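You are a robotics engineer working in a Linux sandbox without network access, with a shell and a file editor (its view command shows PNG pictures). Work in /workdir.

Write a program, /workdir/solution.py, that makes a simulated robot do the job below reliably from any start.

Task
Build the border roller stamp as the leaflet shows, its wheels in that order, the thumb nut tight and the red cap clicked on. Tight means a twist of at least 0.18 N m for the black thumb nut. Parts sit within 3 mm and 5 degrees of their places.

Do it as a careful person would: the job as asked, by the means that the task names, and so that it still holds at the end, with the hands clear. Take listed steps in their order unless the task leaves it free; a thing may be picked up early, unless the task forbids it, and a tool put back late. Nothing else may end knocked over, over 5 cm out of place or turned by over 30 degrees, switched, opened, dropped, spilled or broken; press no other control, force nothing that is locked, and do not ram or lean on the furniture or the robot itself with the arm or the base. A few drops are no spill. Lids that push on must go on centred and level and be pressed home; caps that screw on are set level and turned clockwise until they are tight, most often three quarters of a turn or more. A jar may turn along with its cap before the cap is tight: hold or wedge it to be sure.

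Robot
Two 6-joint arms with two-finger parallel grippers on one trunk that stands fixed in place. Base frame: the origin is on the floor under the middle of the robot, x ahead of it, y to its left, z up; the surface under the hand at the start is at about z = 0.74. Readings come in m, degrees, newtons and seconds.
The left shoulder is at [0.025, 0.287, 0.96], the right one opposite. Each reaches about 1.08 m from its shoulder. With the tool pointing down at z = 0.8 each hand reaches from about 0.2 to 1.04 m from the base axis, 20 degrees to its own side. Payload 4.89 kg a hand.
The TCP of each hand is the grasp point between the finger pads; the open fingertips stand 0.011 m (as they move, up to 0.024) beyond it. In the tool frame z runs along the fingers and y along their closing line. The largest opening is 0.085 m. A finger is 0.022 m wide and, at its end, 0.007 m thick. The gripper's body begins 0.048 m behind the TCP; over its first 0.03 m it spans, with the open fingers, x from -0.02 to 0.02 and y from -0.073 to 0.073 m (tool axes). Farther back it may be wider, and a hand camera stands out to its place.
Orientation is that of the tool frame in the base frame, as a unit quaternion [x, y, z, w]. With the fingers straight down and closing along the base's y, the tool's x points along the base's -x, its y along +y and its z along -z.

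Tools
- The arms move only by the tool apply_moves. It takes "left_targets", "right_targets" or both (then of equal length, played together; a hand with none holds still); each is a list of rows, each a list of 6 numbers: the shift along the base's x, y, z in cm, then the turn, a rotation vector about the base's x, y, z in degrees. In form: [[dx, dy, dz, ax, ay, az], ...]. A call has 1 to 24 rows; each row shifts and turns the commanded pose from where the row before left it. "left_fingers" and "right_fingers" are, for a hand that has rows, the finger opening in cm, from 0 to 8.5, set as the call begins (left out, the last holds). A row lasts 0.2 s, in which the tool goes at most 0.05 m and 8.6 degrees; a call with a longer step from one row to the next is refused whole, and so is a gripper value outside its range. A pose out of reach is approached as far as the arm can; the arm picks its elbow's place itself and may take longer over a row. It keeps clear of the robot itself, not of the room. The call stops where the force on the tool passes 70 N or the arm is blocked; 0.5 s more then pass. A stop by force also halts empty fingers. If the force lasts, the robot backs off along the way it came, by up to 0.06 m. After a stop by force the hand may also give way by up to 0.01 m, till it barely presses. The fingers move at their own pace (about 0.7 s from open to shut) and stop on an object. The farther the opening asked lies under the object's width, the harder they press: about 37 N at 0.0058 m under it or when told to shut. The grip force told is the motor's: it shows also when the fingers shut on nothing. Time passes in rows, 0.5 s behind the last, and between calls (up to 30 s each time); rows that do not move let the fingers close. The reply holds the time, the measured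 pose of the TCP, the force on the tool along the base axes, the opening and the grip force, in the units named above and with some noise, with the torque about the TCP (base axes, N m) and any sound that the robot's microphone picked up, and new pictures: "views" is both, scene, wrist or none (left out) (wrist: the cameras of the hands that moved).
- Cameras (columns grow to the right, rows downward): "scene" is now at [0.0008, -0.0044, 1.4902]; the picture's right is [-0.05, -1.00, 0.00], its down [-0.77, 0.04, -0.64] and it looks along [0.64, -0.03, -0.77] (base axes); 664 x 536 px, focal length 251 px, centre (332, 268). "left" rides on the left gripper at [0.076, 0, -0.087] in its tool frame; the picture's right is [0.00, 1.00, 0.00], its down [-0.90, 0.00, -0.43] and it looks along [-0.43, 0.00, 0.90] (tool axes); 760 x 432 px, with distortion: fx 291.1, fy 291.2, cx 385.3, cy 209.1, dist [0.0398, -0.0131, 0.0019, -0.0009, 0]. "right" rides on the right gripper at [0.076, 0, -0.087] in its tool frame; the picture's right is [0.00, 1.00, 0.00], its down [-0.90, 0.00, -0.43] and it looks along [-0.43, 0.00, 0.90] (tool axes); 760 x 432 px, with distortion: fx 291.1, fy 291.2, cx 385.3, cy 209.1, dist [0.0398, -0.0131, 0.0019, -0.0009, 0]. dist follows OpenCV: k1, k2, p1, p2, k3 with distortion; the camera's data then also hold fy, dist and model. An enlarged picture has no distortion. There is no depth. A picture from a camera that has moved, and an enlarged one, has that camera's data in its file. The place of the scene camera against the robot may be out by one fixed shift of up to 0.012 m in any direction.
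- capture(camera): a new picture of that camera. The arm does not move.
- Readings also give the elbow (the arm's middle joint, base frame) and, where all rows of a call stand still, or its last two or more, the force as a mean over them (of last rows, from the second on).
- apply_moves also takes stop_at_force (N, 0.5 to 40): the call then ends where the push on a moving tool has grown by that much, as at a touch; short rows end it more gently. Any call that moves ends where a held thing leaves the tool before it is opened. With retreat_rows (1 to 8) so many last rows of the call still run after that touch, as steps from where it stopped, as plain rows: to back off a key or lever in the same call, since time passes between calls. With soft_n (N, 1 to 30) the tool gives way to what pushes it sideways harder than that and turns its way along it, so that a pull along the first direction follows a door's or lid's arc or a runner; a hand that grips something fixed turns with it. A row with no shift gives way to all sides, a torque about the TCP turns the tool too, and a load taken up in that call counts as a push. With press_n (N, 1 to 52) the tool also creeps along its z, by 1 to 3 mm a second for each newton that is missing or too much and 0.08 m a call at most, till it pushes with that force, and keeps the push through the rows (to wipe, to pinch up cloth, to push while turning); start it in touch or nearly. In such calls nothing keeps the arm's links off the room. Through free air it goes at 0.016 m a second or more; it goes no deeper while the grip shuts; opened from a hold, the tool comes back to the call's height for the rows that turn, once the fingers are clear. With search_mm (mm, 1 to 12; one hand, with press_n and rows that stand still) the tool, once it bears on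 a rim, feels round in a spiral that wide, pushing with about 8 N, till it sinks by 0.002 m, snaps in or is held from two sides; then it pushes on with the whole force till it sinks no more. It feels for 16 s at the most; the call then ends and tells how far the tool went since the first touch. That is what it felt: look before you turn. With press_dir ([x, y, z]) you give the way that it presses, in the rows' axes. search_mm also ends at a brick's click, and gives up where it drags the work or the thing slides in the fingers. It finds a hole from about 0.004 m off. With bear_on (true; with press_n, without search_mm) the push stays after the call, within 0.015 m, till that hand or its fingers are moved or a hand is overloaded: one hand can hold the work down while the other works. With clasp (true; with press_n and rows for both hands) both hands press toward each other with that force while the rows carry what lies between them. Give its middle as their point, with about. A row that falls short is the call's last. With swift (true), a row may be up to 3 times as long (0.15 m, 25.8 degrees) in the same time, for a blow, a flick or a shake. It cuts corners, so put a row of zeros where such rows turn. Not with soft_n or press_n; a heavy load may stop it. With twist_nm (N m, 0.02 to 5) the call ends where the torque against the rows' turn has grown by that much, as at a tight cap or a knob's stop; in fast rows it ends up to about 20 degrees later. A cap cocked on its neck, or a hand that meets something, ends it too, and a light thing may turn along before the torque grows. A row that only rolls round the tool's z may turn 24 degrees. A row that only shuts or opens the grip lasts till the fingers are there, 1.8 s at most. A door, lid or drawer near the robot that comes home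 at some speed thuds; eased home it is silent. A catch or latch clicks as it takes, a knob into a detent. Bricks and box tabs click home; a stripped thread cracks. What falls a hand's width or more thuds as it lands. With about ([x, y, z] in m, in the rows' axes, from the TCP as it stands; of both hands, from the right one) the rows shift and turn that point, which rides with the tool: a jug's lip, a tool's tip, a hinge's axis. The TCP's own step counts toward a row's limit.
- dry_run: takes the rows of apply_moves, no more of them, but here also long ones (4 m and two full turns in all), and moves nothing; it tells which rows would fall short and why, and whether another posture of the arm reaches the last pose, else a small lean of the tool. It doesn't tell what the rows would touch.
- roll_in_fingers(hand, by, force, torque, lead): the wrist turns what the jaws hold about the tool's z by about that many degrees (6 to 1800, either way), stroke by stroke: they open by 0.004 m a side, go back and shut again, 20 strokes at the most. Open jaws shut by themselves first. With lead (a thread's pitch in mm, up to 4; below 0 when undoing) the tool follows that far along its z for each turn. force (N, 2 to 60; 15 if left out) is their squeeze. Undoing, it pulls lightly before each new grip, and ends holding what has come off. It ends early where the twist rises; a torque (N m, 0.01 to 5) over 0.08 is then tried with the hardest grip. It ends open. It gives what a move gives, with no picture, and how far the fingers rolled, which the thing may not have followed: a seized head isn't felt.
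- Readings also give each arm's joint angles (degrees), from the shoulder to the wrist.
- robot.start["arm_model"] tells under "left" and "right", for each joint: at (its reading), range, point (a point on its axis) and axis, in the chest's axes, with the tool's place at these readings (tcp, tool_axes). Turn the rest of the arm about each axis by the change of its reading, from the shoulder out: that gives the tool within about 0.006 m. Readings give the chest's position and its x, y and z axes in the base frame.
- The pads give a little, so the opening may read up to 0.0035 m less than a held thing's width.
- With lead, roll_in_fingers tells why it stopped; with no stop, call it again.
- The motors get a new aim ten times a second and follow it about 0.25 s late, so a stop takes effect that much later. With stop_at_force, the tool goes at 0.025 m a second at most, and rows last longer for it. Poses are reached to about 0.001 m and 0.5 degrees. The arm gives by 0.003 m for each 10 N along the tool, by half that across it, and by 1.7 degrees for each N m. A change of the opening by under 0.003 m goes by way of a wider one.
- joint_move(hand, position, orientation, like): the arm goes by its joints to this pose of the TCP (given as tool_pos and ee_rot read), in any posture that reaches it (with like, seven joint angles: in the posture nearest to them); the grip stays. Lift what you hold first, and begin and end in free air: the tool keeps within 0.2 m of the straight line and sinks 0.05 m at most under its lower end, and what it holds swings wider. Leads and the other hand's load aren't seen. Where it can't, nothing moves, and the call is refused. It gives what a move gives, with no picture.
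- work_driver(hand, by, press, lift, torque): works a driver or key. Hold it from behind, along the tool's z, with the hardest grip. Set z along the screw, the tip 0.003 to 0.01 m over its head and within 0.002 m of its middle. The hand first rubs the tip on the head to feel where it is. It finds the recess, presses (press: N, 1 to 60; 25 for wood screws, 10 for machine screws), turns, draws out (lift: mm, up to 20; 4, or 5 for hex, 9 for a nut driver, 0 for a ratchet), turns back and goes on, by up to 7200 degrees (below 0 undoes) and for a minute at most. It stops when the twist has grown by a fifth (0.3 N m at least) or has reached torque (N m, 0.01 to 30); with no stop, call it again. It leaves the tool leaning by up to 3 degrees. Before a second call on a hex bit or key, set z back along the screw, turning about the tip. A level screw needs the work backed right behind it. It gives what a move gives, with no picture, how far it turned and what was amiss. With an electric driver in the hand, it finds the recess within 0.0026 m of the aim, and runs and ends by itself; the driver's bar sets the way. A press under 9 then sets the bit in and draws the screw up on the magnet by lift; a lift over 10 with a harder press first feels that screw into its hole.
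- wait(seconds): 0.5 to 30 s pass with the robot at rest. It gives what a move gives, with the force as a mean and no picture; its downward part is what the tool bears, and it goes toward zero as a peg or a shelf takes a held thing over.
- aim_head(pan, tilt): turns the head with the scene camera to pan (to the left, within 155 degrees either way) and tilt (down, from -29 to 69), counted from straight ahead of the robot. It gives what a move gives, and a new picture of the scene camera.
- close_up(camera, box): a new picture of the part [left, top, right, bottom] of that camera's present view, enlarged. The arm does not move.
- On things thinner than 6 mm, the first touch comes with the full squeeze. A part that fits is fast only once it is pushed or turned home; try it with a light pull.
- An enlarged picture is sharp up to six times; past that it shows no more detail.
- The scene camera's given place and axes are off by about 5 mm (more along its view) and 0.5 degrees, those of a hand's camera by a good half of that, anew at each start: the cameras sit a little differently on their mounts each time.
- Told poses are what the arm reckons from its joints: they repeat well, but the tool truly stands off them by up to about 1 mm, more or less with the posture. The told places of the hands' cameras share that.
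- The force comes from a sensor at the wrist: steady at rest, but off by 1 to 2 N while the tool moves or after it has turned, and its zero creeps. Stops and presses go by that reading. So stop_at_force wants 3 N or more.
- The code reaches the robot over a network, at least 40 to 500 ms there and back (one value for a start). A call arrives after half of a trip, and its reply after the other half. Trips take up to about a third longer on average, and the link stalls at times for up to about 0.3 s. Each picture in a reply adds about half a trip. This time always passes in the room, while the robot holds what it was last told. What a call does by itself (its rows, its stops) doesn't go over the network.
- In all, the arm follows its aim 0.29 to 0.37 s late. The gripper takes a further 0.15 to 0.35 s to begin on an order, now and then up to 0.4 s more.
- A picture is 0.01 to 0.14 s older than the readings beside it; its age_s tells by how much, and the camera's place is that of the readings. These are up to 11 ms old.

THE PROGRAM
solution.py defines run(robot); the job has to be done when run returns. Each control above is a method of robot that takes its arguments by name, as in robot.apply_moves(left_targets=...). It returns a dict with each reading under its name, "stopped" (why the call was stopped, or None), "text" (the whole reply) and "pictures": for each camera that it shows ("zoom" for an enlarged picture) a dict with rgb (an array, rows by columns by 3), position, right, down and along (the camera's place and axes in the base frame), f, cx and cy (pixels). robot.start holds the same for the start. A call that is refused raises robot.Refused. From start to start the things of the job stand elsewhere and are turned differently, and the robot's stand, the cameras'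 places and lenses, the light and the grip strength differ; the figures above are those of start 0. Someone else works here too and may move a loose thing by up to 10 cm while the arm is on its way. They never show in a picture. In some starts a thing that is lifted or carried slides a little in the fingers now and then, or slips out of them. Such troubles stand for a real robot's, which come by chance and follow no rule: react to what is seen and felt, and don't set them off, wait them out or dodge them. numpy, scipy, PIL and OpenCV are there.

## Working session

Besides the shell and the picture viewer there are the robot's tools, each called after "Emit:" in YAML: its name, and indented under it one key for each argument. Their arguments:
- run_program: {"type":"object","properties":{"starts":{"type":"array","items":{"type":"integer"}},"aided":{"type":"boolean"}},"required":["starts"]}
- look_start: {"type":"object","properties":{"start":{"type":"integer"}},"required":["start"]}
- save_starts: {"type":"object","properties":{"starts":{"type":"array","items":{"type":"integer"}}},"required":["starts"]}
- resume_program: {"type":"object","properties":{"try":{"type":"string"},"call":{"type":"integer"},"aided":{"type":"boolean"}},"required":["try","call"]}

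Start 0 reads:
time_s: 0.0
left_tool_pos: [0.5388, 0.1552, 1.0036]
left_ee_rot: [0.0, 1.0, 0.0, 0.0]
left_ft_force: [0.0, 0.0, 0.0]
left_ft_torque: [0.0, 0.0, 0.0]
left_finger_gap: 0.0852
left_grip_force: 0.1
left_joint angles: [14.8, 8.4, 0.0, 101.7, 110.1, 90.0, 14.8]
left_elbow: [0.1179, 0.3969, 1.3798]
right_tool_pos: [0.64, -0.4148, 1.0056]
right_ee_rot: [0.0, 1.0, 0.0, 0.0]
right_ft_force: [0.0, 0.0, 0.0]
right_ft_torque: [0.0, 0.0, 0.0]
right_finger_gap: 0.0852
right_grip_force: 0.1
right_joint angles: [-12.8, 12.7, 0.0, 96.2, 108.9, 90.0, -12.8]
right_elbow: [0.1529, -0.434, 1.375]
chest position: [0.0, 0.0, 0.9599]
chest axes: [[1.0, 0.0, 0.0], [0.0, 1.0, 0.0], [0.0, 0.0, 1.0]]
head pan, tilt: [-2.9, 50.0]
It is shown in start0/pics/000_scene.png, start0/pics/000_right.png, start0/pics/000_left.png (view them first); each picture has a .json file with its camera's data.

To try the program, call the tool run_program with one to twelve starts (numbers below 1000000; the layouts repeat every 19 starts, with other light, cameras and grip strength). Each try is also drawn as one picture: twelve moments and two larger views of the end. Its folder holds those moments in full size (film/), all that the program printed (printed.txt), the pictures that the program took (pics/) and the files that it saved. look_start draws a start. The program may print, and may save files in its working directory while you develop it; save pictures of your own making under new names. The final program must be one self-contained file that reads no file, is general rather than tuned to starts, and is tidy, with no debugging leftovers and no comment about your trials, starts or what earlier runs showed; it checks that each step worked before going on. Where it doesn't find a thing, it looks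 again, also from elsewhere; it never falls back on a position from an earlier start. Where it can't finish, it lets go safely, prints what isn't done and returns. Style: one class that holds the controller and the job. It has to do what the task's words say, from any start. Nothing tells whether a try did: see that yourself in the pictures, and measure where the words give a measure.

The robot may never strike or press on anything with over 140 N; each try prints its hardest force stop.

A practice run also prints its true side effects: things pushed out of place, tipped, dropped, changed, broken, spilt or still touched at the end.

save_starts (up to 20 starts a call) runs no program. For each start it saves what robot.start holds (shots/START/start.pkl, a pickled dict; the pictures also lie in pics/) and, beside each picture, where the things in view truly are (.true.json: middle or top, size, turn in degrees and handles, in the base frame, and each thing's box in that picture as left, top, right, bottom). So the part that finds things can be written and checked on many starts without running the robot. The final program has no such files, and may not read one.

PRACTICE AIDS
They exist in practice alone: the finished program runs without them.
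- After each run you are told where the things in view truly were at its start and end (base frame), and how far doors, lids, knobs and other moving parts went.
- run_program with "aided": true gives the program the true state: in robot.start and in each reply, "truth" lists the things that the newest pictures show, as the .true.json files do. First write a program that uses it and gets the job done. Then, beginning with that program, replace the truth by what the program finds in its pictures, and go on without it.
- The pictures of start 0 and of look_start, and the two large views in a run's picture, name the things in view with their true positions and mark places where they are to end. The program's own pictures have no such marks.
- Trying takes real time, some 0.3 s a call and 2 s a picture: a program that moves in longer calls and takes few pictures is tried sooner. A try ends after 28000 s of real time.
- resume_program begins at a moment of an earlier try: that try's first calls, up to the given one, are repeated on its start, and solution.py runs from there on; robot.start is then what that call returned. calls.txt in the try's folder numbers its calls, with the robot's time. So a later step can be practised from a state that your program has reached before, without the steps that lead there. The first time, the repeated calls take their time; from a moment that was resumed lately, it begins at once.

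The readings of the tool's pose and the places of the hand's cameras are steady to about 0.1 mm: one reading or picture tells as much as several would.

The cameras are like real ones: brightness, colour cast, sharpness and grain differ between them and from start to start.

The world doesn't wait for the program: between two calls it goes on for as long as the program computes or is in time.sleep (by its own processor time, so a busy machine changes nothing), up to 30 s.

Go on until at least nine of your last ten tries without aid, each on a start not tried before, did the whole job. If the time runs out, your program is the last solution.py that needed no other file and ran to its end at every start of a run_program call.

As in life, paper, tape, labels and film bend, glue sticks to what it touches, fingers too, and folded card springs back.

```bash
cd /workdir; ls -laR . | head -50; nproc; free -g; python3 -c "import cv2, scipy, numpy; print(cv2.__version__, scipy.__version__, numpy.__version__)"
```

```text
.:
total 16
drwxr-xr-x  4 agent agent 4096 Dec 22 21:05 .
drwxr-xr-x 22 root  root  4096 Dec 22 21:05 ..
drwxr-xr-x  2 agent agent 4096 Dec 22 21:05 pics
drwxr-xr-x  3 agent agent 4096 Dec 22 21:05 start0

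./pics:
total 8
drwxr-xr-x 2 agent agent 4096 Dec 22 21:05 .
drwxr-xr-x 4 agent agent 4096 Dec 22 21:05 ..

./start0:
total 12
drwxr-xr-x 3 agent agent 4096 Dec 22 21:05 .
drwxr-xr-x 4 agent agent 4096 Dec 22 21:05 ..
drwxr-xr-x 2 agent agent 4096 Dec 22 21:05 pics

./start0/pics:
total 1284
drwxr-xr-x 2 agent agent   4096 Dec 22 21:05 .
drwxr-xr-x 3 agent agent   4096 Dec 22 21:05 ..
-rw-r--r-- 1 agent agent    271 Jan  1  1970 000_left.json
-rw-r--r-- 1 agent agent 365018 Jan  1  1970 000_left.png
-rw-r--r-- 1 agent agent    277 Jan  1  1970 000_right.json
-rw-r--r-- 1 agent agent 447892 Jan  1  1970 000_right.png
-rw-r--r-- 1 agent agent    199 Jan  1  1970 000_scene.json
-rw-r--r-- 1 agent agent 471059 Jan  1  1970 000_scene.png
2
               total        used        free      shared  buff/cache   available
Mem:               3           0           3           0           0           3
Swap:              0           0           0
4.12.0 1.16.1 2.3.5
```

View /workdir/start0/pics/000_scene.png

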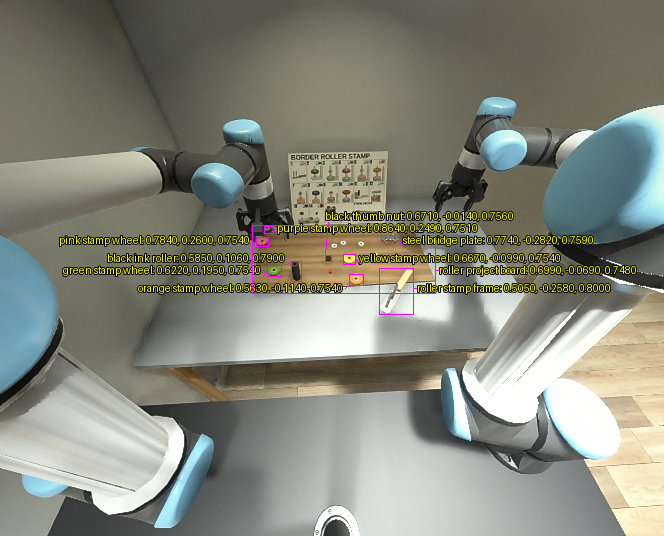

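View /workdir/start0/pics/000_right.png

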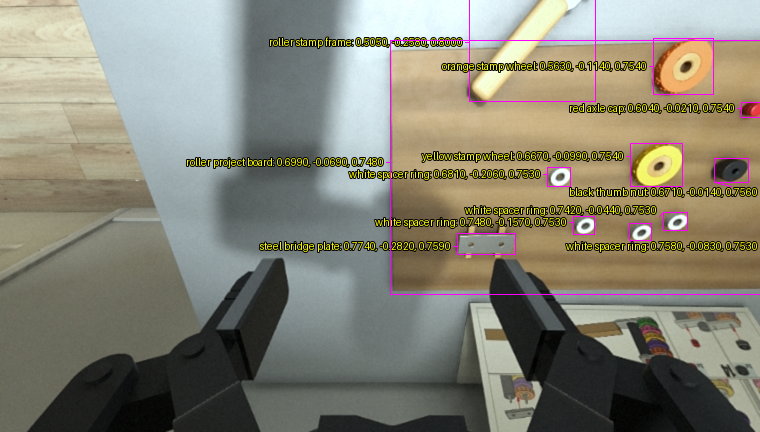

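View /workdir/start0/pics/000_left.png

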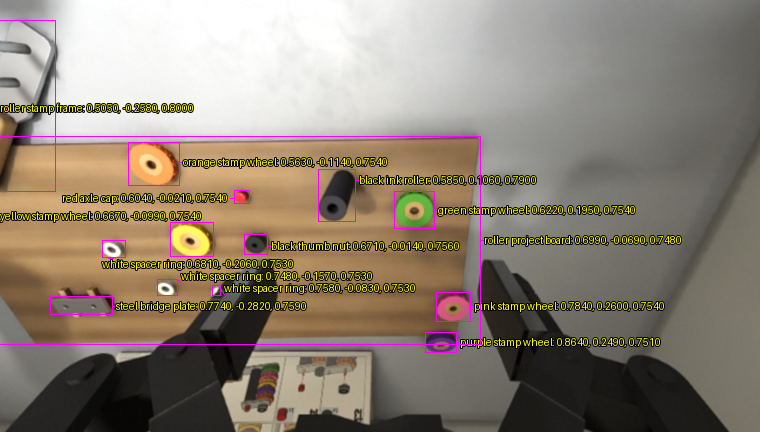

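Emit:
save_starts:
  starts: [0,1,2,3,4,5,6,7]

```text
shots/0: start.pkl, pics/000_scene.true.json, pics/000_right.true.json, pics/000_left.true.json
shots/1: start.pkl, pics/000_scene.true.json, pics/000_right.true.json, pics/000_left.true.json
shots/2: start.pkl, pics/000_scene.true.json, pics/000_right.true.json, pics/000_left.true.json
shots/3: start.pkl, pics/000_scene.true.json, pics/000_right.true.json, pics/000_left.true.json
shots/4: start.pkl, pics/000_scene.true.json, pics/000_right.true.json, pics/000_left.true.json
shots/5: start.pkl, pics/000_scene.true.json, pics/000_right.true.json, pics/000_left.true.json
shots/6: start.pkl, pics/000_scene.true.json, pics/000_right.true.json, pics/000_left.true.json
shots/7: start.pkl, pics/000_scene.true.json, pics/000_right.true.json, pics/000_left.true.json
```

```bash
cd /workdir; cat start0/pics/*.json; ls -R shots | head -30; cat shots/0/pics/*scene*.true.json
```

```text
{"position": [0.4623, 0.156, 1.0911], "right": [0.0005, 1.0, 0.0004], "down": [0.902, -0.0006, 0.4317], "along": [0.4317, 0.0001, -0.902], "f": 291.1, "cx": 385.3, "cy": 209.1, "fy": 291.2, "dist": [0.0398, -0.0131, 0.0019, -0.0009, 0], "model": "radial", "age_s": 0.018}{"position": [0.5634, -0.4147, 1.0925], "right": [0.0007, 1.0, -0.0003], "down": [0.9025, -0.0006, 0.4307], "along": [0.4307, -0.0006, -0.9025], "f": 291.1, "cx": 385.3, "cy": 209.1, "fy": 291.2, "dist": [0.0398, -0.0131, 0.0019, -0.0009, 0], "model": "radial", "age_s": 0.047}{"position": [0.0008, -0.0044, 1.4902], "right": [-0.051, -0.9987, 0.0], "down": [-0.7655, 0.0391, -0.6422], "along": [0.6414, -0.0328, -0.7665], "f": 250.9, "cx": 332.0, "cy": 268.0, "age_s": 0.046}shots:
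0
1
2
3
4
5
6
7

shots/0:
pics
start.pkl

shots/0/pics:
000_left.json
000_left.png
000_left.true.json
000_right.json
000_right.png
000_right.true.json
000_scene.json
000_scene.png
000_scene.true.json

shots/1:
pics
start.pkl

shots/1/pics:
{"time_s": 0.0, "things": [{"name": "roller stamp frame", "centre": [0.505, -0.258, 0.8], "size": [0.207, 0.04, 0.107], "yaw": -38.0, "tilt": 4, "foot_top_z": [0.74, 0.859], "box": [379, 268, 413, 314]}, {"name": "green stamp wheel", "centre": [0.622, 0.195, 0.754], "size": [0.05, 0.05, 0.01], "yaw": -32.0, "tilt": 0, "foot_top_z": [0.749, 0.759], "box": [267, 265, 281, 276]}, {"name": "white spacer ring", "centre": [0.758, -0.083, 0.753], "size": [0.022, 0.022, 0.008], "yaw": -173.0, "tilt": 0, "foot_top_z": [0.749, 0.757]}, {"name": "pink stamp wheel", "centre": [0.784, 0.26, 0.754], "size": [0.05, 0.05, 0.01], "yaw": 173.0, "tilt": 0, "foot_top_z": [0.749, 0.759], "box": [256, 237, 268, 246]}, {"name": "white spacer ring", "centre": [0.742, -0.044, 0.753], "size": [0.022, 0.022, 0.008], "yaw": 22.0, "tilt": 0, "foot_top_z": [0.749, 0.757]}, {"name": "yellow stamp wheel", "centre": [0.667, -0.099, 0.754], "size": [0.05, 0.05, 0.01], "yaw": -160.0, "tilt": 0, "foot_top_z": [0.749, 0.759], "box": [343, 254, 355, 264]}, {"name": "white spacer ring", "centre": [0.681, -0.206, 0.753], "size": [0.022, 0.022, 0.008], "yaw": -4.0, "tilt": 0, "foot_top_z": [0.749, 0.757]}, {"name": "purple stamp wheel", "centre": [0.864, 0.249, 0.751], "size": [0.05, 0.05, 0.01], "yaw": -106.0, "tilt": 15, "foot_top_z": [0.738, 0.764], "box": [264, 226, 273, 233]}, {"name": "white spacer ring", "centre": [0.748, -0.157, 0.753], "size": [0.022, 0.022, 0.008], "yaw": -162.0, "tilt": 0, "foot_top_z": [0.749, 0.757]}, {"name": "orange stamp wheel", "centre": [0.563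, -0.114, 0.754], "size": [0.05, 0.05, 0.01], "yaw": -58.0, "tilt": 0, "foot_top_z": [0.749, 0.759], "box": [349, 274, 363, 285]}, {"name": "black ink roller", "centre": [0.585, 0.106, 0.79], "size": [0.028, 0.028, 0.082], "yaw": 169.0, "tilt": 0, "foot_top_z": [0.749, 0.831], "box": [291, 261, 301, 281]}, {"name": "steel bridge plate", "centre": [0.774, -0.282, 0.759], "size": [0.072, 0.028, 0.005], "yaw": -89.0, "tilt": 0, "foot_top_z": [0.757, 0.762], "box": [381, 235, 399, 241]}, {"name": "black thumb nut", "centre": [0.671, -0.014, 0.756], "size": [0.026, 0.026, 0.014], "yaw": 101.0, "tilt": 0, "foot_top_z": [0.749, 0.763], "box": [325, 255, 331, 261]}, {"name": "red axle cap", "centre": [0.604, -0.021, 0.754], "size": [0.014, 0.014, 0.011], "yaw": -150.0, "tilt": 0, "foot_top_z": [0.749, 0.76]}, {"name": "roller project board", "centre": [0.699, -0.069, 0.748], "size": [0.68, 0.32, 0.017], "yaw": -89.0, "tilt": 0, "foot_top_z": [0.74, 0.757], "box": [252, 225, 435, 293]}]}
```

```bash
cd /workdir; python3 -c "
import pickle
d=pickle.load(open('shots/0/start.pkl','rb'))
for k,v in d.items():
    if k=='pictures':
        for c,p in v.items(): print(c,{a:(b if a!='rgb' else b.shape) for a,b in p.items()})
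    else: print(k,':',v)
"
cat > solution.py <<'E'
import numpy as np
from PIL import Image
def run(robot):
    print([a for a in dir(robot) if not a.startswith('_')])
    r=robot.close_up(camera='scene',box=[280,140,400,236])
    print({k:v for k,v in r.items() if k!='pictures'})
    p=r['pictures']['zoom']; print({k:(v if k!='rgb' else v.shape) for k,v in p.items()})
    r=robot.close_up(camera='scene',box=[340,240,450,330])
    r=robot.close_up(camera='scene',box=[240,200,450,330])
    r=robot.close_up(camera='right',box=[440,200,560,270])
    p=r['pictures']['zoom']; print({k:(v if k!='rgb' else v.shape) for k,v in p.items()})
E
```

```text
stopped : None
text : time_s: 0.0
left_tool_pos: [0.5388, 0.1552, 1.0036]
left_ee_rot: [0.0, 1.0, 0.0, 0.0]
left_ft_force: [0.0, 0.0, 0.0]
left_ft_torque: [0.0, 0.0, 0.0]
left_finger_gap: 0.0852
left_grip_force: 0.1
left_joint angles: [14.8, 8.4, 0.0, 101.7, 110.1, 90.0, 14.8]
left_elbow: [0.1179, 0.3969, 1.3798]
right_tool_pos: [0.64, -0.4148, 1.0056]
right_ee_rot: [0.0, 1.0, 0.0, 0.0]
right_ft_force: [0.0, 0.0, 0.0]
right_ft_torque: [0.0, 0.0, 0.0]
right_finger_gap: 0.0852
right_grip_force: 0.1
right_joint angles: [-12.8, 12.7, 0.0, 96.2, 108.9, 90.0, -12.8]
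right_elbow: [0.1529, -0.434, 1.375]
chest position: [0.0, 0.0, 0.9599]
chest axes: [[1.0, 0.0, 0.0], [0.0, 1.0, 0.0], [0.0, 0.0, 1.0]]
head pan, tilt: [-2.9, 50.0]
time_s : 0.0
left_tool_pos : [0.5388, 0.1552, 1.0036]
left_ee_rot : [0.0, 1.0, 0.0, 0.0]
left_ft_force : [0.0, 0.0, 0.0]
left_ft_torque : [0.0, 0.0, 0.0]
left_finger_gap : 0.0852
left_grip_force : 0.1
left_joint angles : [14.8, 8.4, 0.0, 101.7, 110.1, 90.0, 14.8]
left_elbow : [0.1179, 0.3969, 1.3798]
right_tool_pos : [0.64, -0.4148, 1.0056]
right_ee_rot : [0.0, 1.0, 0.0, 0.0]
right_ft_force : [0.0, 0.0, 0.0]
right_ft_torque : [0.0, 0.0, 0.0]
right_finger_gap : 0.0852
right_grip_force : 0.1
right_joint angles : [-12.8, 12.7, 0.0, 96.2, 108.9, 90.0, -12.8]
right_elbow : [0.1529, -0.434, 1.375]
chest position : [0.0, 0.0, 0.9599]
chest axes : [[1.0, 0.0, 0.0], [0.0, 1.0, 0.0], [0.0, 0.0, 1.0]]
head pan, tilt : [-2.9, 50.0]
scene {'position': array([ 8.0000e-04, -4.4000e-03,  1.4902e+00]), 'right': array([-0.051 , -0.9987,  0.    ]), 'down': array([-0.7655,  0.0391, -0.6422]), 'along': array([ 0.6414, -0.0328, -0.7665]), 'f': 250.9, 'cx': 332.0, 'cy': 268.0, 'age_s': 0.046, 'rgb': (536, 664, 3)}
right {'position': array([ 0.5634, -0.4147,  1.0925]), 'right': array([ 7.e-04,  1.e+00, -3.e-04]), 'down': array([ 9.025e-01, -6.000e-04,  4.307e-01]), 'along': array([ 4.307e-01, -6.000e-04, -9.025e-01]), 'f': 291.1, 'cx': 385.3, 'cy': 209.1, 'fy': 291.2, 'dist': array([ 0.0398, -0.0131,  0.0019, -0.0009,  0.    ]), 'model': 'radial', 'age_s': 0.047, 'rgb': (432, 760, 3)}
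left {'position': array([0.4623, 0.156 , 1.0911]), 'right': array([5.e-04, 1.e+00, 4.e-04]), 'down': array([ 9.020e-01, -6.000e-04,  4.317e-01]), 'along': array([ 4.317e-01,  1.000e-04, -9.020e-01]), 'f': 291.1, 'cx': 385.3, 'cy': 209.1, 'fy': 291.2, 'dist': array([ 0.0398, -0.0131,  0.0019, -0.0009,  0.    ]), 'model': 'radial', 'age_s': 0.018, 'rgb': (432, 760, 3)}
arm_model : {'left': {'at': [14.79, 8.43, 0.0, 101.68, 110.14, 90.04, 14.79], 'range': [[-170.0, 170.0], [-95.0, 112.0], [0.0, 0.0], [2.0, 164.0], [-66.0, 273.0], [-170.0, 170.0], [-175.0, 175.0]], 'point': [[0.06, 0.42, 0.0], [0.0248, 0.2866, 0.0], [0.0248, 0.2866, 0.0], [0.1185, 0.3973, 0.4204], [0.4744, 0.3034, 0.2856], [0.442, 0.1806, 0.2856], [0.5387, 0.1551, 0.1856]], 'axis': [[0.0, 0.0, -1.0], [0.2552, 0.9669, 0.0], [0.0, 0.0, 0.0], [0.2552, 0.9669, 0.0], [-0.2552, -0.9669, 0.0], [0.9669, -0.2552, 0.0004], [-0.0006, -0.0006, 1.0]], 'slides': [False, False, False, False, False, False, False], 'tcp': [0.5388, 0.1552, 0.0436], 'tool_axes': [[-1.0, -0.0002, -0.0006], [-0.0002, 1.0, 0.0006], [0.0006, 0.0006, -1.0]]}, 'right': {'at': [-12.83, 12.72, 0.0, 96.2, 108.9, 90.02, -12.83], 'range': [[-170.0, 170.0], [-95.0, 112.0], [0.0, 0.0], [2.0, 164.0], [-66.0, 273.0], [-170.0, 170.0], [-175.0, 175.0]], 'point': [[0.06, -0.42, 0.0], [0.0906, -0.2854, 0.0], [0.0906, -0.2854, 0.0], [0.1528, -0.434, 0.4146], [0.5144, -0.5163, 0.2875], [0.5426, -0.3925, 0.2875], [0.6401, -0.4147, 0.1874]], 'axis': [[0.0, 0.0, 1.0], [0.2221, 0.975, 0.0], [0.0, 0.0, 0.0], [0.2221, 0.975, 0.0], [-0.2221, -0.975, 0.0], [-0.975, 0.2221, 0.0002], [-0.0003, -0.0003, -1.0]], 'slides': [False, False, False, False, False, False, False], 'tcp': [0.64, -0.4148, 0.0454], 'tool_axes': [[-1.0, 0.0, 0.0003], [0.0, 1.0, -0.0003], [-0.0003, -0.0003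, -1.0]]}}
```

Emit:
run_program:
  starts: [0]
  aided: true

```text
start 0: the program ran to its end; ended at 2 s after 4 calls; force stops 0; side effects: none; picture: runs/002_start0/film.png
truly, at the start (base frame, m): roller stamp frame middle [0.505, -0.258, 0.8], turned -38.0 degrees; green stamp wheel middle [0.622, 0.195, 0.754], turned -32.0 degrees; white spacer ring middle [0.758, -0.083, 0.753], turned -173.0 degrees; pink stamp wheel middle [0.784, 0.26, 0.754], turned 173.0 degrees; white spacer ring middle [0.742, -0.044, 0.753], turned 22.0 degrees; yellow stamp wheel middle [0.667, -0.099, 0.754], turned -160.0 degrees; white spacer ring middle [0.681, -0.206, 0.753], turned -4.0 degrees; purple stamp wheel middle [0.864, 0.249, 0.751], turned -106.0 degrees; white spacer ring middle [0.748, -0.157, 0.753], turned -162.0 degrees; orange stamp wheel middle [0.563, -0.114, 0.754], turned -58.0 degrees; black ink roller middle [0.585, 0.106, 0.79], turned 169.0 degrees; steel bridge plate middle [0.774, -0.282, 0.759], turned -89.0 degrees; black thumb nut middle [0.671, -0.014, 0.756], turned 101.0 degrees; red axle cap middle [0.604, -0.021, 0.754], turned -150.0 degrees; roller project board middle [0.699, -0.069, 0.748], turned -89.0 degrees
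truly, at the end (base frame, m): roller stamp frame middle [0.505, -0.258, 0.8], turned -38.0 degrees; green stamp wheel middle [0.622, 0.195, 0.754], turned -32.0 degrees; white spacer ring middle [0.758, -0.083, 0.753], turned -173.0 degrees; pink stamp wheel middle [0.784, 0.26, 0.754], turned 173.0 degrees; white spacer ring middle [0.742, -0.044, 0.753], turned 22.0 degrees; yellow stamp wheel middle [0.667, -0.099, 0.754], turned -160.0 degrees; white spacer ring middle [0.681, -0.206, 0.753], turned -4.0 degrees; purple stamp wheel middle [0.864, 0.249, 0.751], turned -106.0 degrees; white spacer ring middle [0.748, -0.157, 0.753], turned -162.0 degrees; orange stamp wheel middle [0.563, -0.114, 0.754], turned -58.0 degrees; black ink roller middle [0.585, 0.106, 0.79], turned 169.0 degrees; steel bridge plate middle [0.774, -0.282, 0.759], turned -89.0 degrees; black thumb nut middle [0.671, -0.014, 0.756], turned 101.0 degrees; red axle cap middle [0.604, -0.021, 0.754], turned -150.0 degrees; roller project board middle [0.699, -0.069, 0.748], turned -89.0 degrees
9]}, {'name': 'white spacer ring', 'centre': [0.758, -0.083, 0.753], 'size': [0.022, 0.022, 0.008], 'yaw': -173.0, 'tilt': 0, 'foot_top_z': [0.749, 0.757]}, {'name': 'pink stamp wheel', 'centre': [0.784, 0.26, 0.754], 'size': [0.05, 0.05, 0.01], 'yaw': 173.0, 'tilt': 0, 'foot_top_z': [0.749, 0.759]}, {'name': 'white spacer ring', 'centre': [0.742, -0.044, 0.753], 'size': [0.022, 0.022, 0.008], 'yaw': 22.0, 'tilt': 0, 'foot_top_z': [0.749, 0.757]}, {'name': 'yellow stamp wheel', 'centre': [0.667, -0.099, 0.754], 'size': [0.05, 0.05, 0.01], 'yaw': -160.0, 'tilt': 0, 'foot_top_z': [0.749, 0.759]}, {'name': 'white spacer ring', 'centre': [0.681, -0.206, 0.753], 'size': [0.022, 0.022, 0.008], 'yaw': -4.0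, 'tilt': 0, 'foot_top_z': [0.749, 0.757]}, {'name': 'purple stamp wheel', 'centre': [0.864, 0.249, 0.751], 'size': [0.05, 0.05, 0.01], 'yaw': -106.0, 'tilt': 15, 'foot_top_z': [0.738, 0.764]}, {'name': 'white spacer ring', 'centre': [0.748, -0.157, 0.753], 'size': [0.022, 0.022, 0.008], 'yaw': -162.0, 'tilt': 0, 'foot_top_z': [0.749, 0.757]}, {'name': 'orange stamp wheel', 'centre': [0.563, -0.114, 0.754], 'size': [0.05, 0.05, 0.01], 'yaw': -58.0, 'tilt': 0, 'foot_top_z': [0.749, 0.759]}, {'name': 'black ink roller', 'centre': [0.585, 0.106, 0.79], 'size': [0.028, 0.028, 0.082], 'yaw': 169.0, 'tilt': 0, 'foot_top_z': [0.749, 0.831]}, {'name': 'steel bridge plate', 'centre': [0.774, -0.282, 0.759], 'size': [0.072, 0.028, 0.005], 'yaw': -89.0, 'tilt': 0, 'foot_top_z': [0.757, 0.762]}, {'name': 'black thumb nut', 'centre': [0.671, -0.014, 0.756], 'size': [0.026, 0.026, 0.014], 'yaw': 101.0, 'tilt': 0, 'foot_top_z': [0.749, 0.763]}, {'name': 'red axle cap', 'centre': [0.604, -0.021, 0.754], 'size': [0.014, 0.014, 0.011], 'yaw': -150.0, 'tilt': 0, 'foot_top_z': [0.749, 0.76]}, {'name': 'roller project board', 'centre': [0.699, -0.069, 0.748], 'size': [0.68, 0.32, 0.017], 'yaw': -89.0, 'tilt': 0, 'foot_top_z': [0.74, 0.757]}]}
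{'position': array([ 8.0000e-04, -4.4000e-03,  1.4902e+00]), 'right': array([-0.051 , -0.9987,  0.    ]), 'down': array([-0.7655,  0.0391, -0.6422]), 'along': array([ 0.6414, -0.0328, -0.7665]), 'f': 1388.2, 'cx': 287.7, 'cy': 710.7, 'age_s': 0.047, 'rgb': (536, 664, 3)}
{'position': array([ 0.5634, -0.4147,  1.0925]), 'right': array([ 7.e-04,  1.e+00, -3.e-04]), 'down': array([ 9.025e-01, -6.000e-04,  4.307e-01]), 'along': array([ 4.307e-01, -6.000e-04, -9.025e-01]), 'f': 1810.1, 'cx': -327.0, 'cy': 57.1, 'age_s': 0.028, 'rgb': (434, 760, 3)}
```

```bash
cd /workdir; ls -R runs; head -c 2500 runs/002_start0/printed.txt; cat runs/002_start0/calls.txt
```

```text
runs:
002_start0

runs/002_start0:
calls.txt
film
film.png
pics
printed.txt
solution.py

runs/002_start0/film:
00_0s.png
01_0s.png
02_0s.png
03_0s.png
04_0s.png
05_0s.png
06_2s.png
07_2s.png
08_2s.png
09_2s.png
10_2s.png
11_2s.png

runs/002_start0/pics:
000_left.json
000_left.png
000_right.json
000_right.png
000_scene.json
000_scene.png
001_zoom.json
001_zoom.png
002_zoom.json
002_zoom.png
003_zoom.json
003_zoom.png
004_zoom.json
004_zoom.png
['Refused', 'start']
{'stopped': None, 'text': '5.53 times; it has an f, cx and cy of its own', '5.53 times; it has an f, cx and cy of its own': '', 'truth': [{'name': 'roller stamp frame', 'centre': [0.505, -0.258, 0.8], 'size': [0.207, 0.04, 0.107], 'yaw': -38.0, 'tilt': 4, 'foot_top_z': [0.74, 0.859]}, {'name': 'green stamp wheel', 'centre': [0.622, 0.195, 0.754], 'size': [0.05, 0.05, 0.01], 'yaw': -32.0, 'tilt': 0, 'foot_top_z': [0.749, 0.759]}, {'name': 'white spacer ring', 'centre': [0.758, -0.083, 0.753], 'size': [0.022, 0.022, 0.008], 'yaw': -173.0, 'tilt': 0, 'foot_top_z': [0.749, 0.757]}, {'name': 'pink stamp wheel', 'centre': [0.784, 0.26, 0.754], 'size': [0.05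, 0.05, 0.01], 'yaw': 173.0, 'tilt': 0, 'foot_top_z': [0.749, 0.759]}, {'name': 'white spacer ring', 'centre': [0.742, -0.044, 0.753], 'size': [0.022, 0.022, 0.008], 'yaw': 22.0, 'tilt': 0, 'foot_top_z': [0.749, 0.757]}, {'name': 'yellow stamp wheel', 'centre': [0.667, -0.099, 0.754], 'size': [0.05, 0.05, 0.01], 'yaw': -160.0, 'tilt': 0, 'foot_top_z': [0.749, 0.759]}, {'name': 'white spacer ring', 'centre': [0.681, -0.206, 0.753], 'size': [0.022, 0.022, 0.008], 'yaw': -4.0, 'tilt': 0, 'foot_top_z': [0.749, 0.757]}, {'name': 'purple stamp wheel', 'centre': [0.864, 0.249, 0.751], 'size': [0.05, 0.05, 0.01], 'yaw': -106.0, 'tilt': 15, 'foot_top_z': [0.738, 0.764]}, {'name': 'white spacer ring', 'centre': [0.748, -0.157, 0.753], 'size': [0.022, 0.022, 0.008], 'yaw': -162.0, 'tilt': 0, 'foot_top_z': [0.749, 0.757]}, {'name': 'orange stamp wheel', 'centre': [0.563, -0.114, 0.754], 'size': [0.05, 0.05, 0.01], 'yaw': -58.0, 'tilt': 0, 'foot_top_z': [0.749, 0.759]}, {'name': 'black ink roller', 'centre': [0.585, 0.106, 0.79], 'size': [0.028, 0.028, 0.082], 'yaw': 169.0, 'tilt': 0, 'foot_top_z': [0.749, 0.831]}, {'name': 'steel bridge plate', 'centre': [0.774, -0.282, 0.759], 'size': [0.072, 0.028, 0.005], 'yaw': -89.0, 'tilt': 0, 'foot_top_z': [0.757, 0.762]}, {'name': 'black thumb nut', 'centre': [0.671, -0.014, 0.756], 'size': [0.026, 0.026, 0.014], 'yaw': 101.0, 'tilt': 0, 'foot_top_z': [0.749, 0.763]}, {'name': 'red axle cap', 'centre': [0.604, -0.021, 0.754], 'size': [0.014, 0.014, 0.011], 'yaw': -150.0, 'tilt': 0, 'foot_top_z': [0.749, 0.76]}, {'name': 'roller project board', 'centre': [0.699, -0.069, 0.748], 'size': [0.68, 0.32, 0.017], 'yaw': -89.0, 'tilt': 0, 'foot_top_z': [0.74, 0.757]}]}
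{'position': array([ 8.0000e-04, -4.4000e-03,  1.4902e+00]), 'right': array([-0.051 , -0.9987,  0.   1 0.2 s close_up
2 0.7 s close_up
3 1.1 s close_up
4 1.7 s close_up
```

View /workdir/runs/002_start0/film.png

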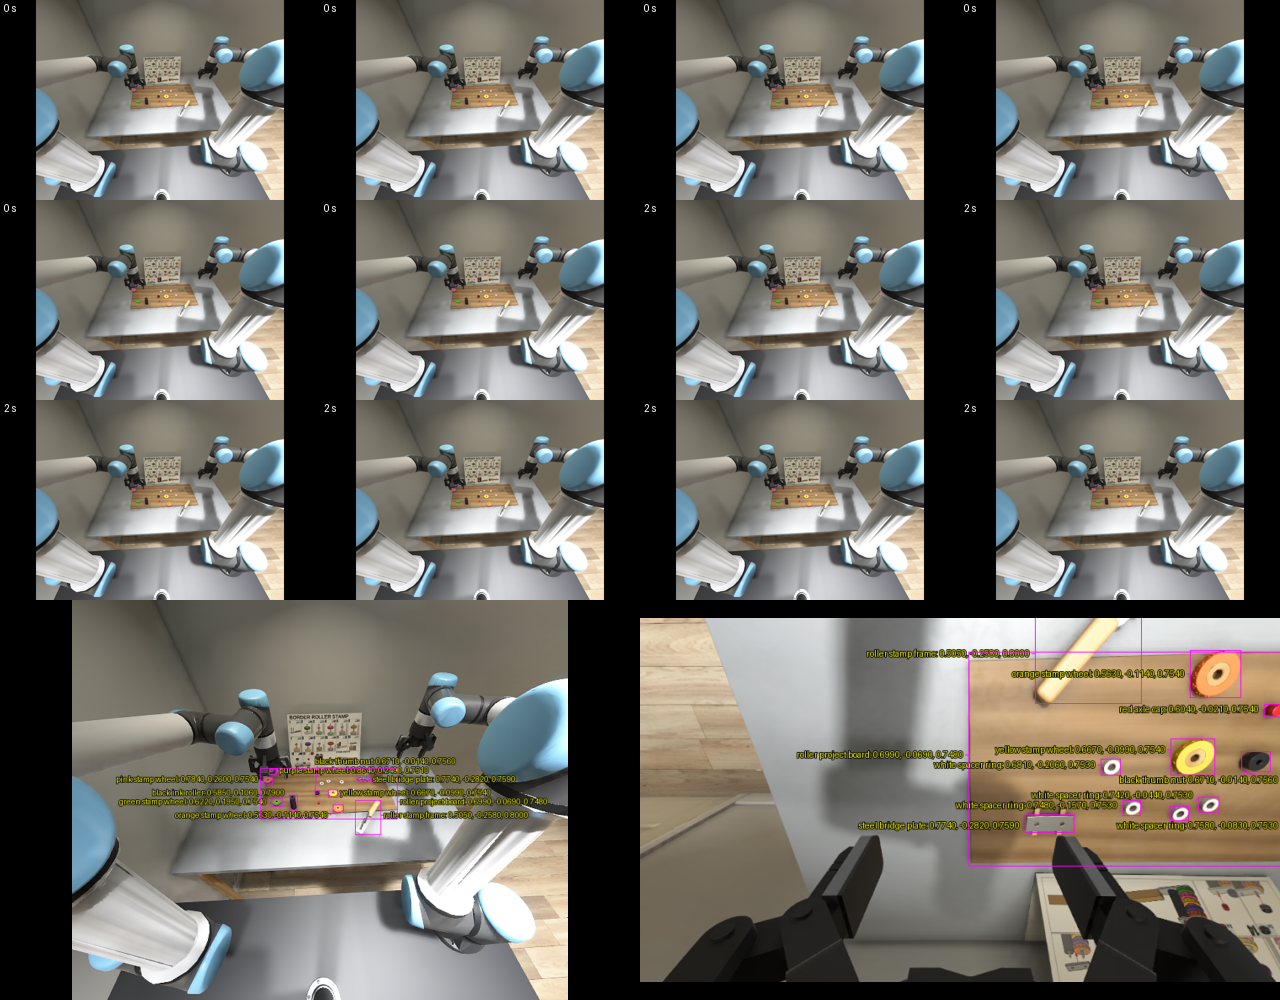

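View /workdir/runs/002_start0/pics/001_zoom.png

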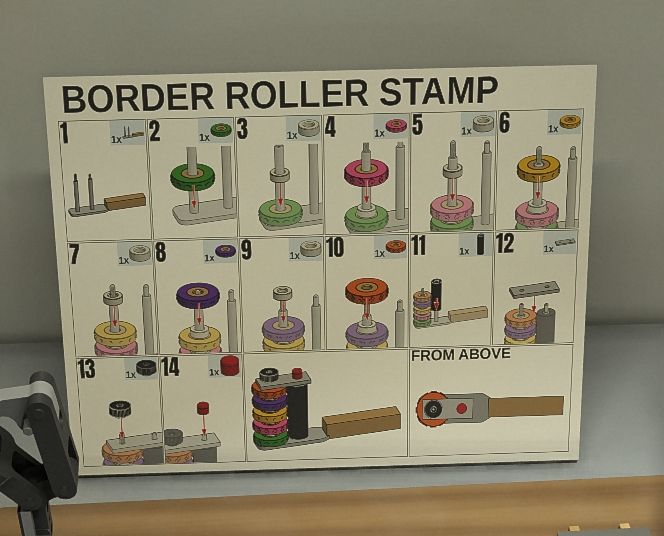

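View /workdir/runs/002_start0/pics/002_zoom.png

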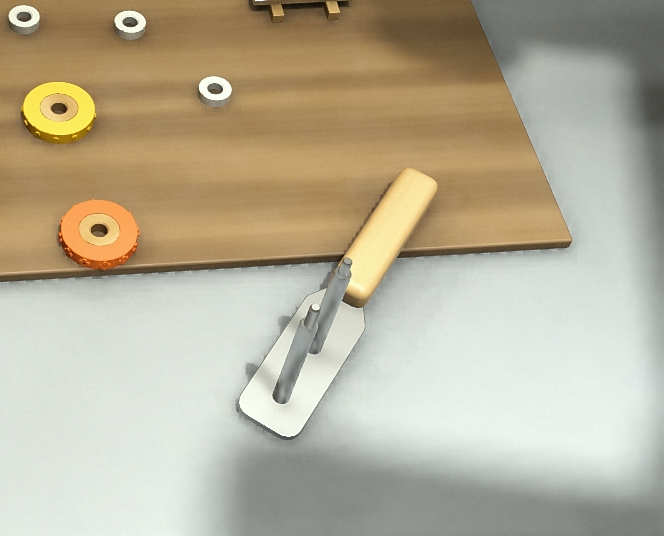

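View /workdir/runs/002_start0/pics/004_zoom.png

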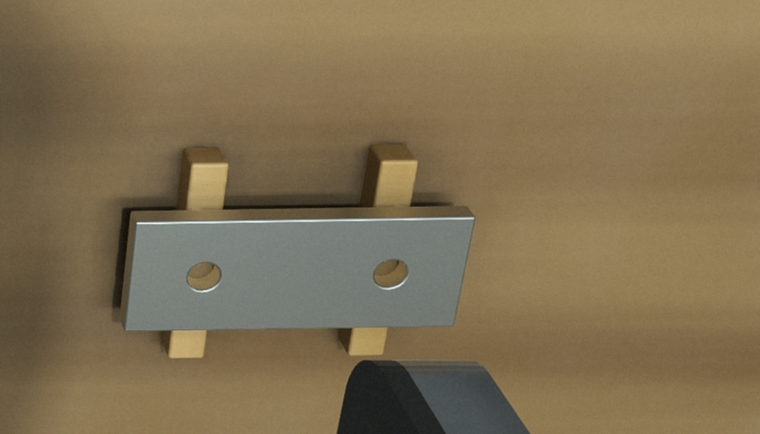

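```bash
cd /workdir; cat > show_truth.py <<'E'
import json,sys
for s in sys.argv[1:]:
    print('--- start',s)
    seen=[]
    for c in ['scene','left','right']:
        for t in json.load(open(f'shots/{s}/pics/000_{c}.true.json'))['things']:
            k=(t['name'],tuple(t['centre']))
            if k in seen: continue
            seen.append(k)
            print(f"{t['name']:22s}",t['centre'],t['size'],t['yaw'],t['tilt'],t['foot_top_z'], {k:v for k,v in t.items() if k not in('name','centre','size','yaw','tilt','foot_top_z','box')} or '')
E
python3 show_truth.py 1 2 3 4 5 6 7
python3 -c "
import pickle
from PIL import Image
import numpy as np
ims=[]
for s in range(8):
    d=pickle.load(open(f'shots/{s}/start.pkl','rb'))
    print(s,d['left_tool_pos'],d['right_tool_pos'],d['head pan, tilt'],d['pictures']['scene']['position'],d['pictures']['scene']['f'],d['pictures']['left']['f'],d['pictures']['left']['rgb'].shape,d['pictures']['scene']['rgb'].shape, d['chest position'])
    ims.append(np.array(Image.fromarray(d['pictures']['scene']['rgb'][120:340,190:490]).resize((450,330),Image.LANCZOS)))
Image.fromarray(np.vstack([np.hstack(ims[:4]),np.hstack(ims[4:])])).save('pics/m.png')
"
```

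```text
--- start 1
roller stamp frame     [0.755, 0.028, 0.802] [0.207, 0.04, 0.107] -89.0 0 [0.749, 0.855] 
green stamp wheel      [0.414, 0.078, 0.745] [0.05, 0.05, 0.01] -28.0 0 [0.74, 0.75] 
white spacer ring      [0.708, -0.316, 0.753] [0.022, 0.022, 0.008] 58.0 0 [0.749, 0.757] 
pink stamp wheel       [0.707, 0.307, 0.754] [0.05, 0.05, 0.01] -8.0 0 [0.749, 0.759] 
white spacer ring      [0.664, -0.024, 0.753] [0.022, 0.022, 0.008] -168.0 0 [0.749, 0.757] 
yellow stamp wheel     [0.61, 0.065, 0.754] [0.05, 0.05, 0.01] -165.0 0 [0.749, 0.759] 
white spacer ring      [0.538, -0.02, 0.744] [0.022, 0.022, 0.008] -146.0 0 [0.74, 0.748] 
purple stamp wheel     [0.709, 0.408, 0.745] [0.05, 0.05, 0.01] -60.0 0 [0.74, 0.75] 
white spacer ring      [0.454, -0.219, 0.744] [0.022, 0.022, 0.008] -147.0 0 [0.74, 0.748] 
orange stamp wheel     [0.755, -0.128, 0.754] [0.05, 0.05, 0.01] 46.0 0 [0.749, 0.759] 
black ink roller       [0.775, 0.261, 0.79] [0.028, 0.028, 0.082] 32.0 0 [0.749, 0.831] 
steel bridge plate     [0.78, -0.23, 0.759] [0.072, 0.028, 0.005] -90.0 0 [0.757, 0.762] 
black thumb nut        [0.883, -0.286, 0.753] [0.026, 0.026, 0.014] -94.0 90 [0.739, 0.767] 
red axle cap           [0.686, -0.363, 0.745] [0.014, 0.014, 0.011] -162.0 0 [0.74, 0.751] 
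roller project board   [0.71, -0.015, 0.748] [0.68, 0.32, 0.017] -90.0 0 [0.74, 0.757] 
--- start 2
roller stamp frame     [0.635, 0.137, 0.802] [0.207, 0.04, 0.107] -175.0 0 [0.749, 0.855] 
green stamp wheel      [0.53, 0.003, 0.745] [0.05, 0.05, 0.01] -155.0 0 [0.74, 0.75] 
white spacer ring      [0.522, -0.12, 0.744] [0.022, 0.022, 0.008] -66.0 0 [0.74, 0.748] 
pink stamp wheel       [0.626, -0.142, 0.754] [0.05, 0.05, 0.01] -65.0 0 [0.749, 0.759] 
white spacer ring      [0.733, -0.116, 0.753] [0.022, 0.022, 0.008] 34.0 0 [0.749, 0.757] 
yellow stamp wheel     [0.779, 0.331, 0.745] [0.05, 0.05, 0.01] -20.0 0 [0.74, 0.75] 
white spacer ring      [0.657, -0.071, 0.753] [0.022, 0.022, 0.008] 6.0 0 [0.749, 0.757] 
purple stamp wheel     [0.716, 0.058, 0.754] [0.05, 0.05, 0.01] -101.0 0 [0.749, 0.759] 
white spacer ring      [0.902, -0.078, 0.753] [0.022, 0.022, 0.008] -156.0 0 [0.749, 0.757] 
orange stamp wheel     [0.738, 0.232, 0.754] [0.05, 0.05, 0.01] -180.0 0 [0.749, 0.759] 
black ink roller       [0.775, -0.045, 0.79] [0.028, 0.028, 0.082] -157.0 0 [0.749, 0.831] 
steel bridge plate     [0.83, -0.28, 0.759] [0.072, 0.028, 0.005] -90.0 0 [0.757, 0.762] 
black thumb nut        [0.773, -0.27, 0.756] [0.026, 0.026, 0.014] -142.0 0 [0.749, 0.763] 
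red axle cap           [0.753, -0.006, 0.754] [0.014, 0.014, 0.011] -173.0 0 [0.749, 0.76] 
roller project board   [0.76, -0.065, 0.748] [0.68, 0.32, 0.017] -90.0 0 [0.74, 0.757] 
--- start 3
roller stamp frame     [0.624, 0.073, 0.802] [0.207, 0.04, 0.107] -81.0 0 [0.749, 0.855] 
green stamp wheel      [0.447, 0.244, 0.753] [0.05, 0.05, 0.01] -15.0 20 [0.738, 0.768] 
white spacer ring      [0.57, -0.086, 0.753] [0.022, 0.022, 0.008] -136.0 0 [0.749, 0.757] 
pink stamp wheel       [0.52, -0.007, 0.754] [0.05, 0.05, 0.01] -61.0 0 [0.749, 0.759] 
white spacer ring      [0.446, -0.051, 0.75] [0.022, 0.022, 0.008] -97.0 43 [0.739, 0.762] 
yellow stamp wheel     [0.583, 0.463, 0.745] [0.05, 0.05, 0.01] 160.0 0 [0.74, 0.75] 
white spacer ring      [0.468, 0.114, 0.753] [0.022, 0.022, 0.008] 172.0 0 [0.749, 0.757] 
purple stamp wheel     [0.548, 0.338, 0.754] [0.05, 0.05, 0.01] -130.0 0 [0.749, 0.759] 
white spacer ring      [0.456, -0.092, 0.753] [0.022, 0.022, 0.008] -110.0 0 [0.749, 0.757] 
orange stamp wheel     [0.52, 0.221, 0.754] [0.05, 0.05, 0.01] 8.0 0 [0.749, 0.759] 
black ink roller       [0.745, 0.163, 0.79] [0.028, 0.028, 0.082] 125.0 0 [0.749, 0.831] 
steel bridge plate     [0.68, -0.13, 0.759] [0.072, 0.028, 0.005] -90.0 0 [0.757, 0.762] 
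black thumb nut        [0.615, -0.199, 0.756] [0.026, 0.026, 0.014] 161.0 0 [0.749, 0.763] 
red axle cap           [0.522, -0.229, 0.754] [0.014, 0.014, 0.011] 61.0 0 [0.749, 0.76] 
roller project board   [0.61, 0.085, 0.748] [0.68, 0.32, 0.017] -90.0 0 [0.74, 0.757] 
roller stamp leaflet   [0.884, 0.034, 0.873] [0.42, 0.193, 0.265] -91.0 0 [0.74, 1.005] 
--- start 4
roller stamp frame     [0.64, -0.086, 0.802] [0.207, 0.04, 0.107] -90.0 0 [0.749, 0.855] 
green stamp wheel      [0.709, -0.049, 0.754] [0.05, 0.05, 0.01] -69.0 0 [0.749, 0.759] 
white spacer ring      [0.529, -0.106, 0.753] [0.022, 0.022, 0.008] 156.0 0 [0.749, 0.757] 
pink stamp wheel       [0.531, 0.139, 0.754] [0.05, 0.05, 0.01] -66.0 0 [0.749, 0.759] 
white spacer ring      [0.744, -0.112, 0.753] [0.022, 0.022, 0.008] 93.0 0 [0.749, 0.757] 
yellow stamp wheel     [0.679, 0.12, 0.754] [0.05, 0.05, 0.01] -165.0 0 [0.749, 0.759] 
white spacer ring      [0.636, 0.047, 0.753] [0.022, 0.022, 0.008] -20.0 0 [0.749, 0.757] 
purple stamp wheel     [0.536, -0.013, 0.754] [0.05, 0.05, 0.01] -54.0 0 [0.749, 0.759] 
white spacer ring      [0.771, -0.207, 0.753] [0.022, 0.022, 0.008] 20.0 0 [0.749, 0.757] 
orange stamp wheel     [0.608, 0.335, 0.745] [0.05, 0.05, 0.01] 162.0 0 [0.74, 0.75] 
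black ink roller       [0.815, 0.317, 0.781] [0.028, 0.028, 0.082] 102.0 0 [0.74, 0.822] 
steel bridge plate     [0.73, -0.28, 0.759] [0.072, 0.028, 0.005] -90.0 0 [0.757, 0.762] 
black thumb nut        [0.785, -0.325, 0.756] [0.026, 0.026, 0.014] -86.0 0 [0.749, 0.763] 
red axle cap           [0.365, -0.261, 0.745] [0.014, 0.014, 0.011] 43.0 0 [0.74, 0.751] 
roller project board   [0.66, -0.065, 0.748] [0.68, 0.32, 0.017] -90.0 0 [0.74, 0.757] 
--- start 5
roller stamp frame     [0.678, -0.032, 0.802] [0.207, 0.04, 0.107] 106.0 0 [0.749, 0.855] 
green stamp wheel      [0.536, 0.029, 0.745] [0.05, 0.05, 0.01] 41.0 0 [0.74, 0.75] 
white spacer ring      [0.596, -0.098, 0.751] [0.022, 0.022, 0.008] 109.0 48 [0.737, 0.765] 
pink stamp wheel       [0.847, -0.03, 0.754] [0.05, 0.05, 0.01] 6.0 0 [0.749, 0.759] 
white spacer ring      [0.905, -0.184, 0.753] [0.022, 0.022, 0.008] 8.0 0 [0.749, 0.757] 
yellow stamp wheel     [0.902, 0.194, 0.754] [0.05, 0.05, 0.01] -77.0 0 [0.749, 0.759] 
white spacer ring      [0.619, -0.359, 0.753] [0.022, 0.022, 0.008] 23.0 0 [0.749, 0.757] 
purple stamp wheel     [0.708, 0.165, 0.754] [0.05, 0.05, 0.01] 95.0 0 [0.749, 0.759] 
white spacer ring      [0.699, -0.202, 0.753] [0.022, 0.022, 0.008] -84.0 0 [0.749, 0.757] 
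orange stamp wheel     [0.503, 0.148, 0.745] [0.05, 0.05, 0.01] -131.0 0 [0.74, 0.75] 
black ink roller       [0.734, 0.229, 0.79] [0.028, 0.028, 0.082] -19.0 0 [0.749, 0.831] 
steel bridge plate     [0.83, -0.28, 0.759] [0.072, 0.028, 0.005] -90.0 0 [0.757, 0.762] 
black thumb nut        [0.816, -0.126, 0.756] [0.026, 0.026, 0.014] -17.0 0 [0.749, 0.763] 
red axle cap           [0.839, -0.079, 0.754] [0.014, 0.014, 0.011] -95.0 0 [0.749, 0.76] 
roller project board   [0.76, -0.065, 0.748] [0.68, 0.32, 0.017] -90.0 0 [0.74, 0.757] 
--- start 6
roller stamp frame     [0.664, -0.037, 0.802] [0.207, 0.04, 0.107] 46.0 0 [0.749, 0.855] 
green stamp wheel      [0.747, 0.291, 0.754] [0.05, 0.05, 0.01] -117.0 0 [0.749, 0.759] 
white spacer ring      [0.527, -0.167, 0.744] [0.022, 0.022, 0.008] 108.0 0 [0.74, 0.748] 
pink stamp wheel       [0.895, 0.0, 0.754] [0.05, 0.05, 0.01] 72.0 0 [0.749, 0.759] 
white spacer ring      [0.769, -0.306, 0.753] [0.022, 0.022, 0.008] -103.0 0 [0.749, 0.757] 
yellow stamp wheel     [0.769, 0.212, 0.754] [0.05, 0.05, 0.01] -76.0 0 [0.749, 0.759] 
white spacer ring      [0.91, -0.243, 0.753] [0.022, 0.022, 0.008] 41.0 0 [0.749, 0.757] 
purple stamp wheel     [0.937, 0.269, 0.75] [0.05, 0.05, 0.01] -92.0 12 [0.74, 0.761] 
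white spacer ring      [0.625, -0.167, 0.753] [0.022, 0.022, 0.008] -120.0 0 [0.749, 0.757] 
orange stamp wheel     [0.596, 0.142, 0.753] [0.05, 0.05, 0.01] -90.0 19 [0.74, 0.766] 
black ink roller       [0.822, 0.105, 0.79] [0.028, 0.028, 0.082] 18.0 0 [0.749, 0.831] 
steel bridge plate     [0.83, -0.23, 0.759] [0.072, 0.028, 0.005] -90.0 0 [0.757, 0.762] 
black thumb nut        [0.845, -0.311, 0.756] [0.026, 0.026, 0.014] 112.0 0 [0.749, 0.763] 
red axle cap           [0.893, -0.072, 0.754] [0.014, 0.014, 0.011] -13.0 0 [0.749, 0.76] 
roller project board   [0.76, -0.015, 0.748] [0.68, 0.32, 0.017] -90.0 0 [0.74, 0.757] 
--- start 7
roller stamp frame     [0.584, -0.101, 0.802] [0.207, 0.04, 0.107] -61.0 0 [0.749, 0.855] 
green stamp wheel      [0.488, 0.126, 0.751] [0.05, 0.05, 0.01] -5.0 15 [0.74, 0.763] 
white spacer ring      [0.496, -0.387, 0.75] [0.022, 0.022, 0.008] 69.0 43 [0.737, 0.763] 
pink stamp wheel       [0.552, 0.29, 0.751] [0.05, 0.05, 0.01] 61.0 13 [0.738, 0.763] 
white spacer ring      [0.72, -0.149, 0.753] [0.022, 0.022, 0.008] 31.0 0 [0.749, 0.757] 
yellow stamp wheel     [0.665, 0.049, 0.754] [0.05, 0.05, 0.01] 165.0 0 [0.749, 0.759] 
white spacer ring      [0.432, -0.17, 0.744] [0.022, 0.022, 0.008] -7.0 0 [0.74, 0.748] 
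purple stamp wheel     [0.79, 0.184, 0.754] [0.05, 0.05, 0.01] 167.0 0 [0.749, 0.759] 
white spacer ring      [0.637, -0.383, 0.753] [0.022, 0.022, 0.008] -177.0 0 [0.749, 0.757] 
orange stamp wheel     [0.749, -0.031, 0.754] [0.05, 0.05, 0.01] 84.0 0 [0.749, 0.759] 
black ink roller       [0.669, 0.208, 0.79] [0.028, 0.028, 0.082] -137.0 0 [0.749, 0.831] 
steel bridge plate     [0.73, -0.28, 0.759] [0.072, 0.028, 0.005] -90.0 0 [0.757, 0.762] 
black thumb nut        [0.567, 0.049, 0.756] [0.026, 0.026, 0.014] -66.0 0 [0.749, 0.763] 
red axle cap           [0.741, 0.077, 0.754] [0.014, 0.014, 0.011] -52.0 0 [0.749, 0.76] 
roller project board   [0.66, -0.065, 0.748] [0.68, 0.32, 0.017] -90.0 0 [0.74, 0.757] 
0 [0.5388, 0.1552, 1.0036] [0.64, -0.4148, 1.0056] [-2.9, 50.0] [ 8.0000e-04 -4.4000e-03  1.4902e+00] 250.9 291.1 (432, 760, 3) (536, 664, 3) [0.0, 0.0, 0.9599]
1 [0.5212, 0.2055, 1.073] [0.623, -0.3353, 1.0264] [4.4, 50.8] [-2.000e-04  6.700e-03  1.489e+00] 285.8 291.1 (432, 760, 3) (536, 664, 3) [-0.0001, 0.0, 0.96]
2 [0.5756, 0.2179, 1.0715] [0.5205, -0.2079, 1.0946] [4.6, 48.4] [0.0025 0.0072 1.4928] 286.5 291.1 (432, 760, 3) (536, 664, 3) [-0.0, 0.0001, 0.9602]
3 [0.5099, 0.2321, 1.0849] [0.5747, -0.189, 1.0527] [6.9, 50.8] [-5.000e-04  1.050e-02  1.489e+00] 304.2 291.1 (432, 760, 3) (536, 664, 3) [-0.0001, 0.0001, 0.9599]
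4 [0.5494, 0.2607, 1.0515] [0.6218, -0.3166, 1.1029] [4.5, 52.1] [-0.0018  0.0067  1.487 ] 293.0 291.1 (432, 760, 3) (536, 664, 3) [-0.0001, 0.0, 0.96]
5 [0.6659, 0.226, 1.0602] [0.5245, -0.3058, 1.053] [-0.9, 47.8] [ 0.0034 -0.0015  1.4935] 249.6 291.1 (432, 760, 3) (536, 664, 3) [-0.0003, -0.0001, 0.96]
6 [0.6254, 0.1498, 0.9976] [0.6093, -0.3743, 1.0525] [3.2, 48.2] [0.0029 0.005  1.493 ] 272.9 291.1 (432, 760, 3) (536, 664, 3) [-0.0001, -0.0001, 0.9602]
7 [0.66, 0.2692, 1.0878] [0.5689, -0.284, 1.0438] [-4.6, 51.8] [-1.3000e-03 -6.9000e-03  1.4876e+00] 250.1 291.1 (432, 760, 3) (536, 664, 3) [0.0001, -0.0001, 0.96]
```

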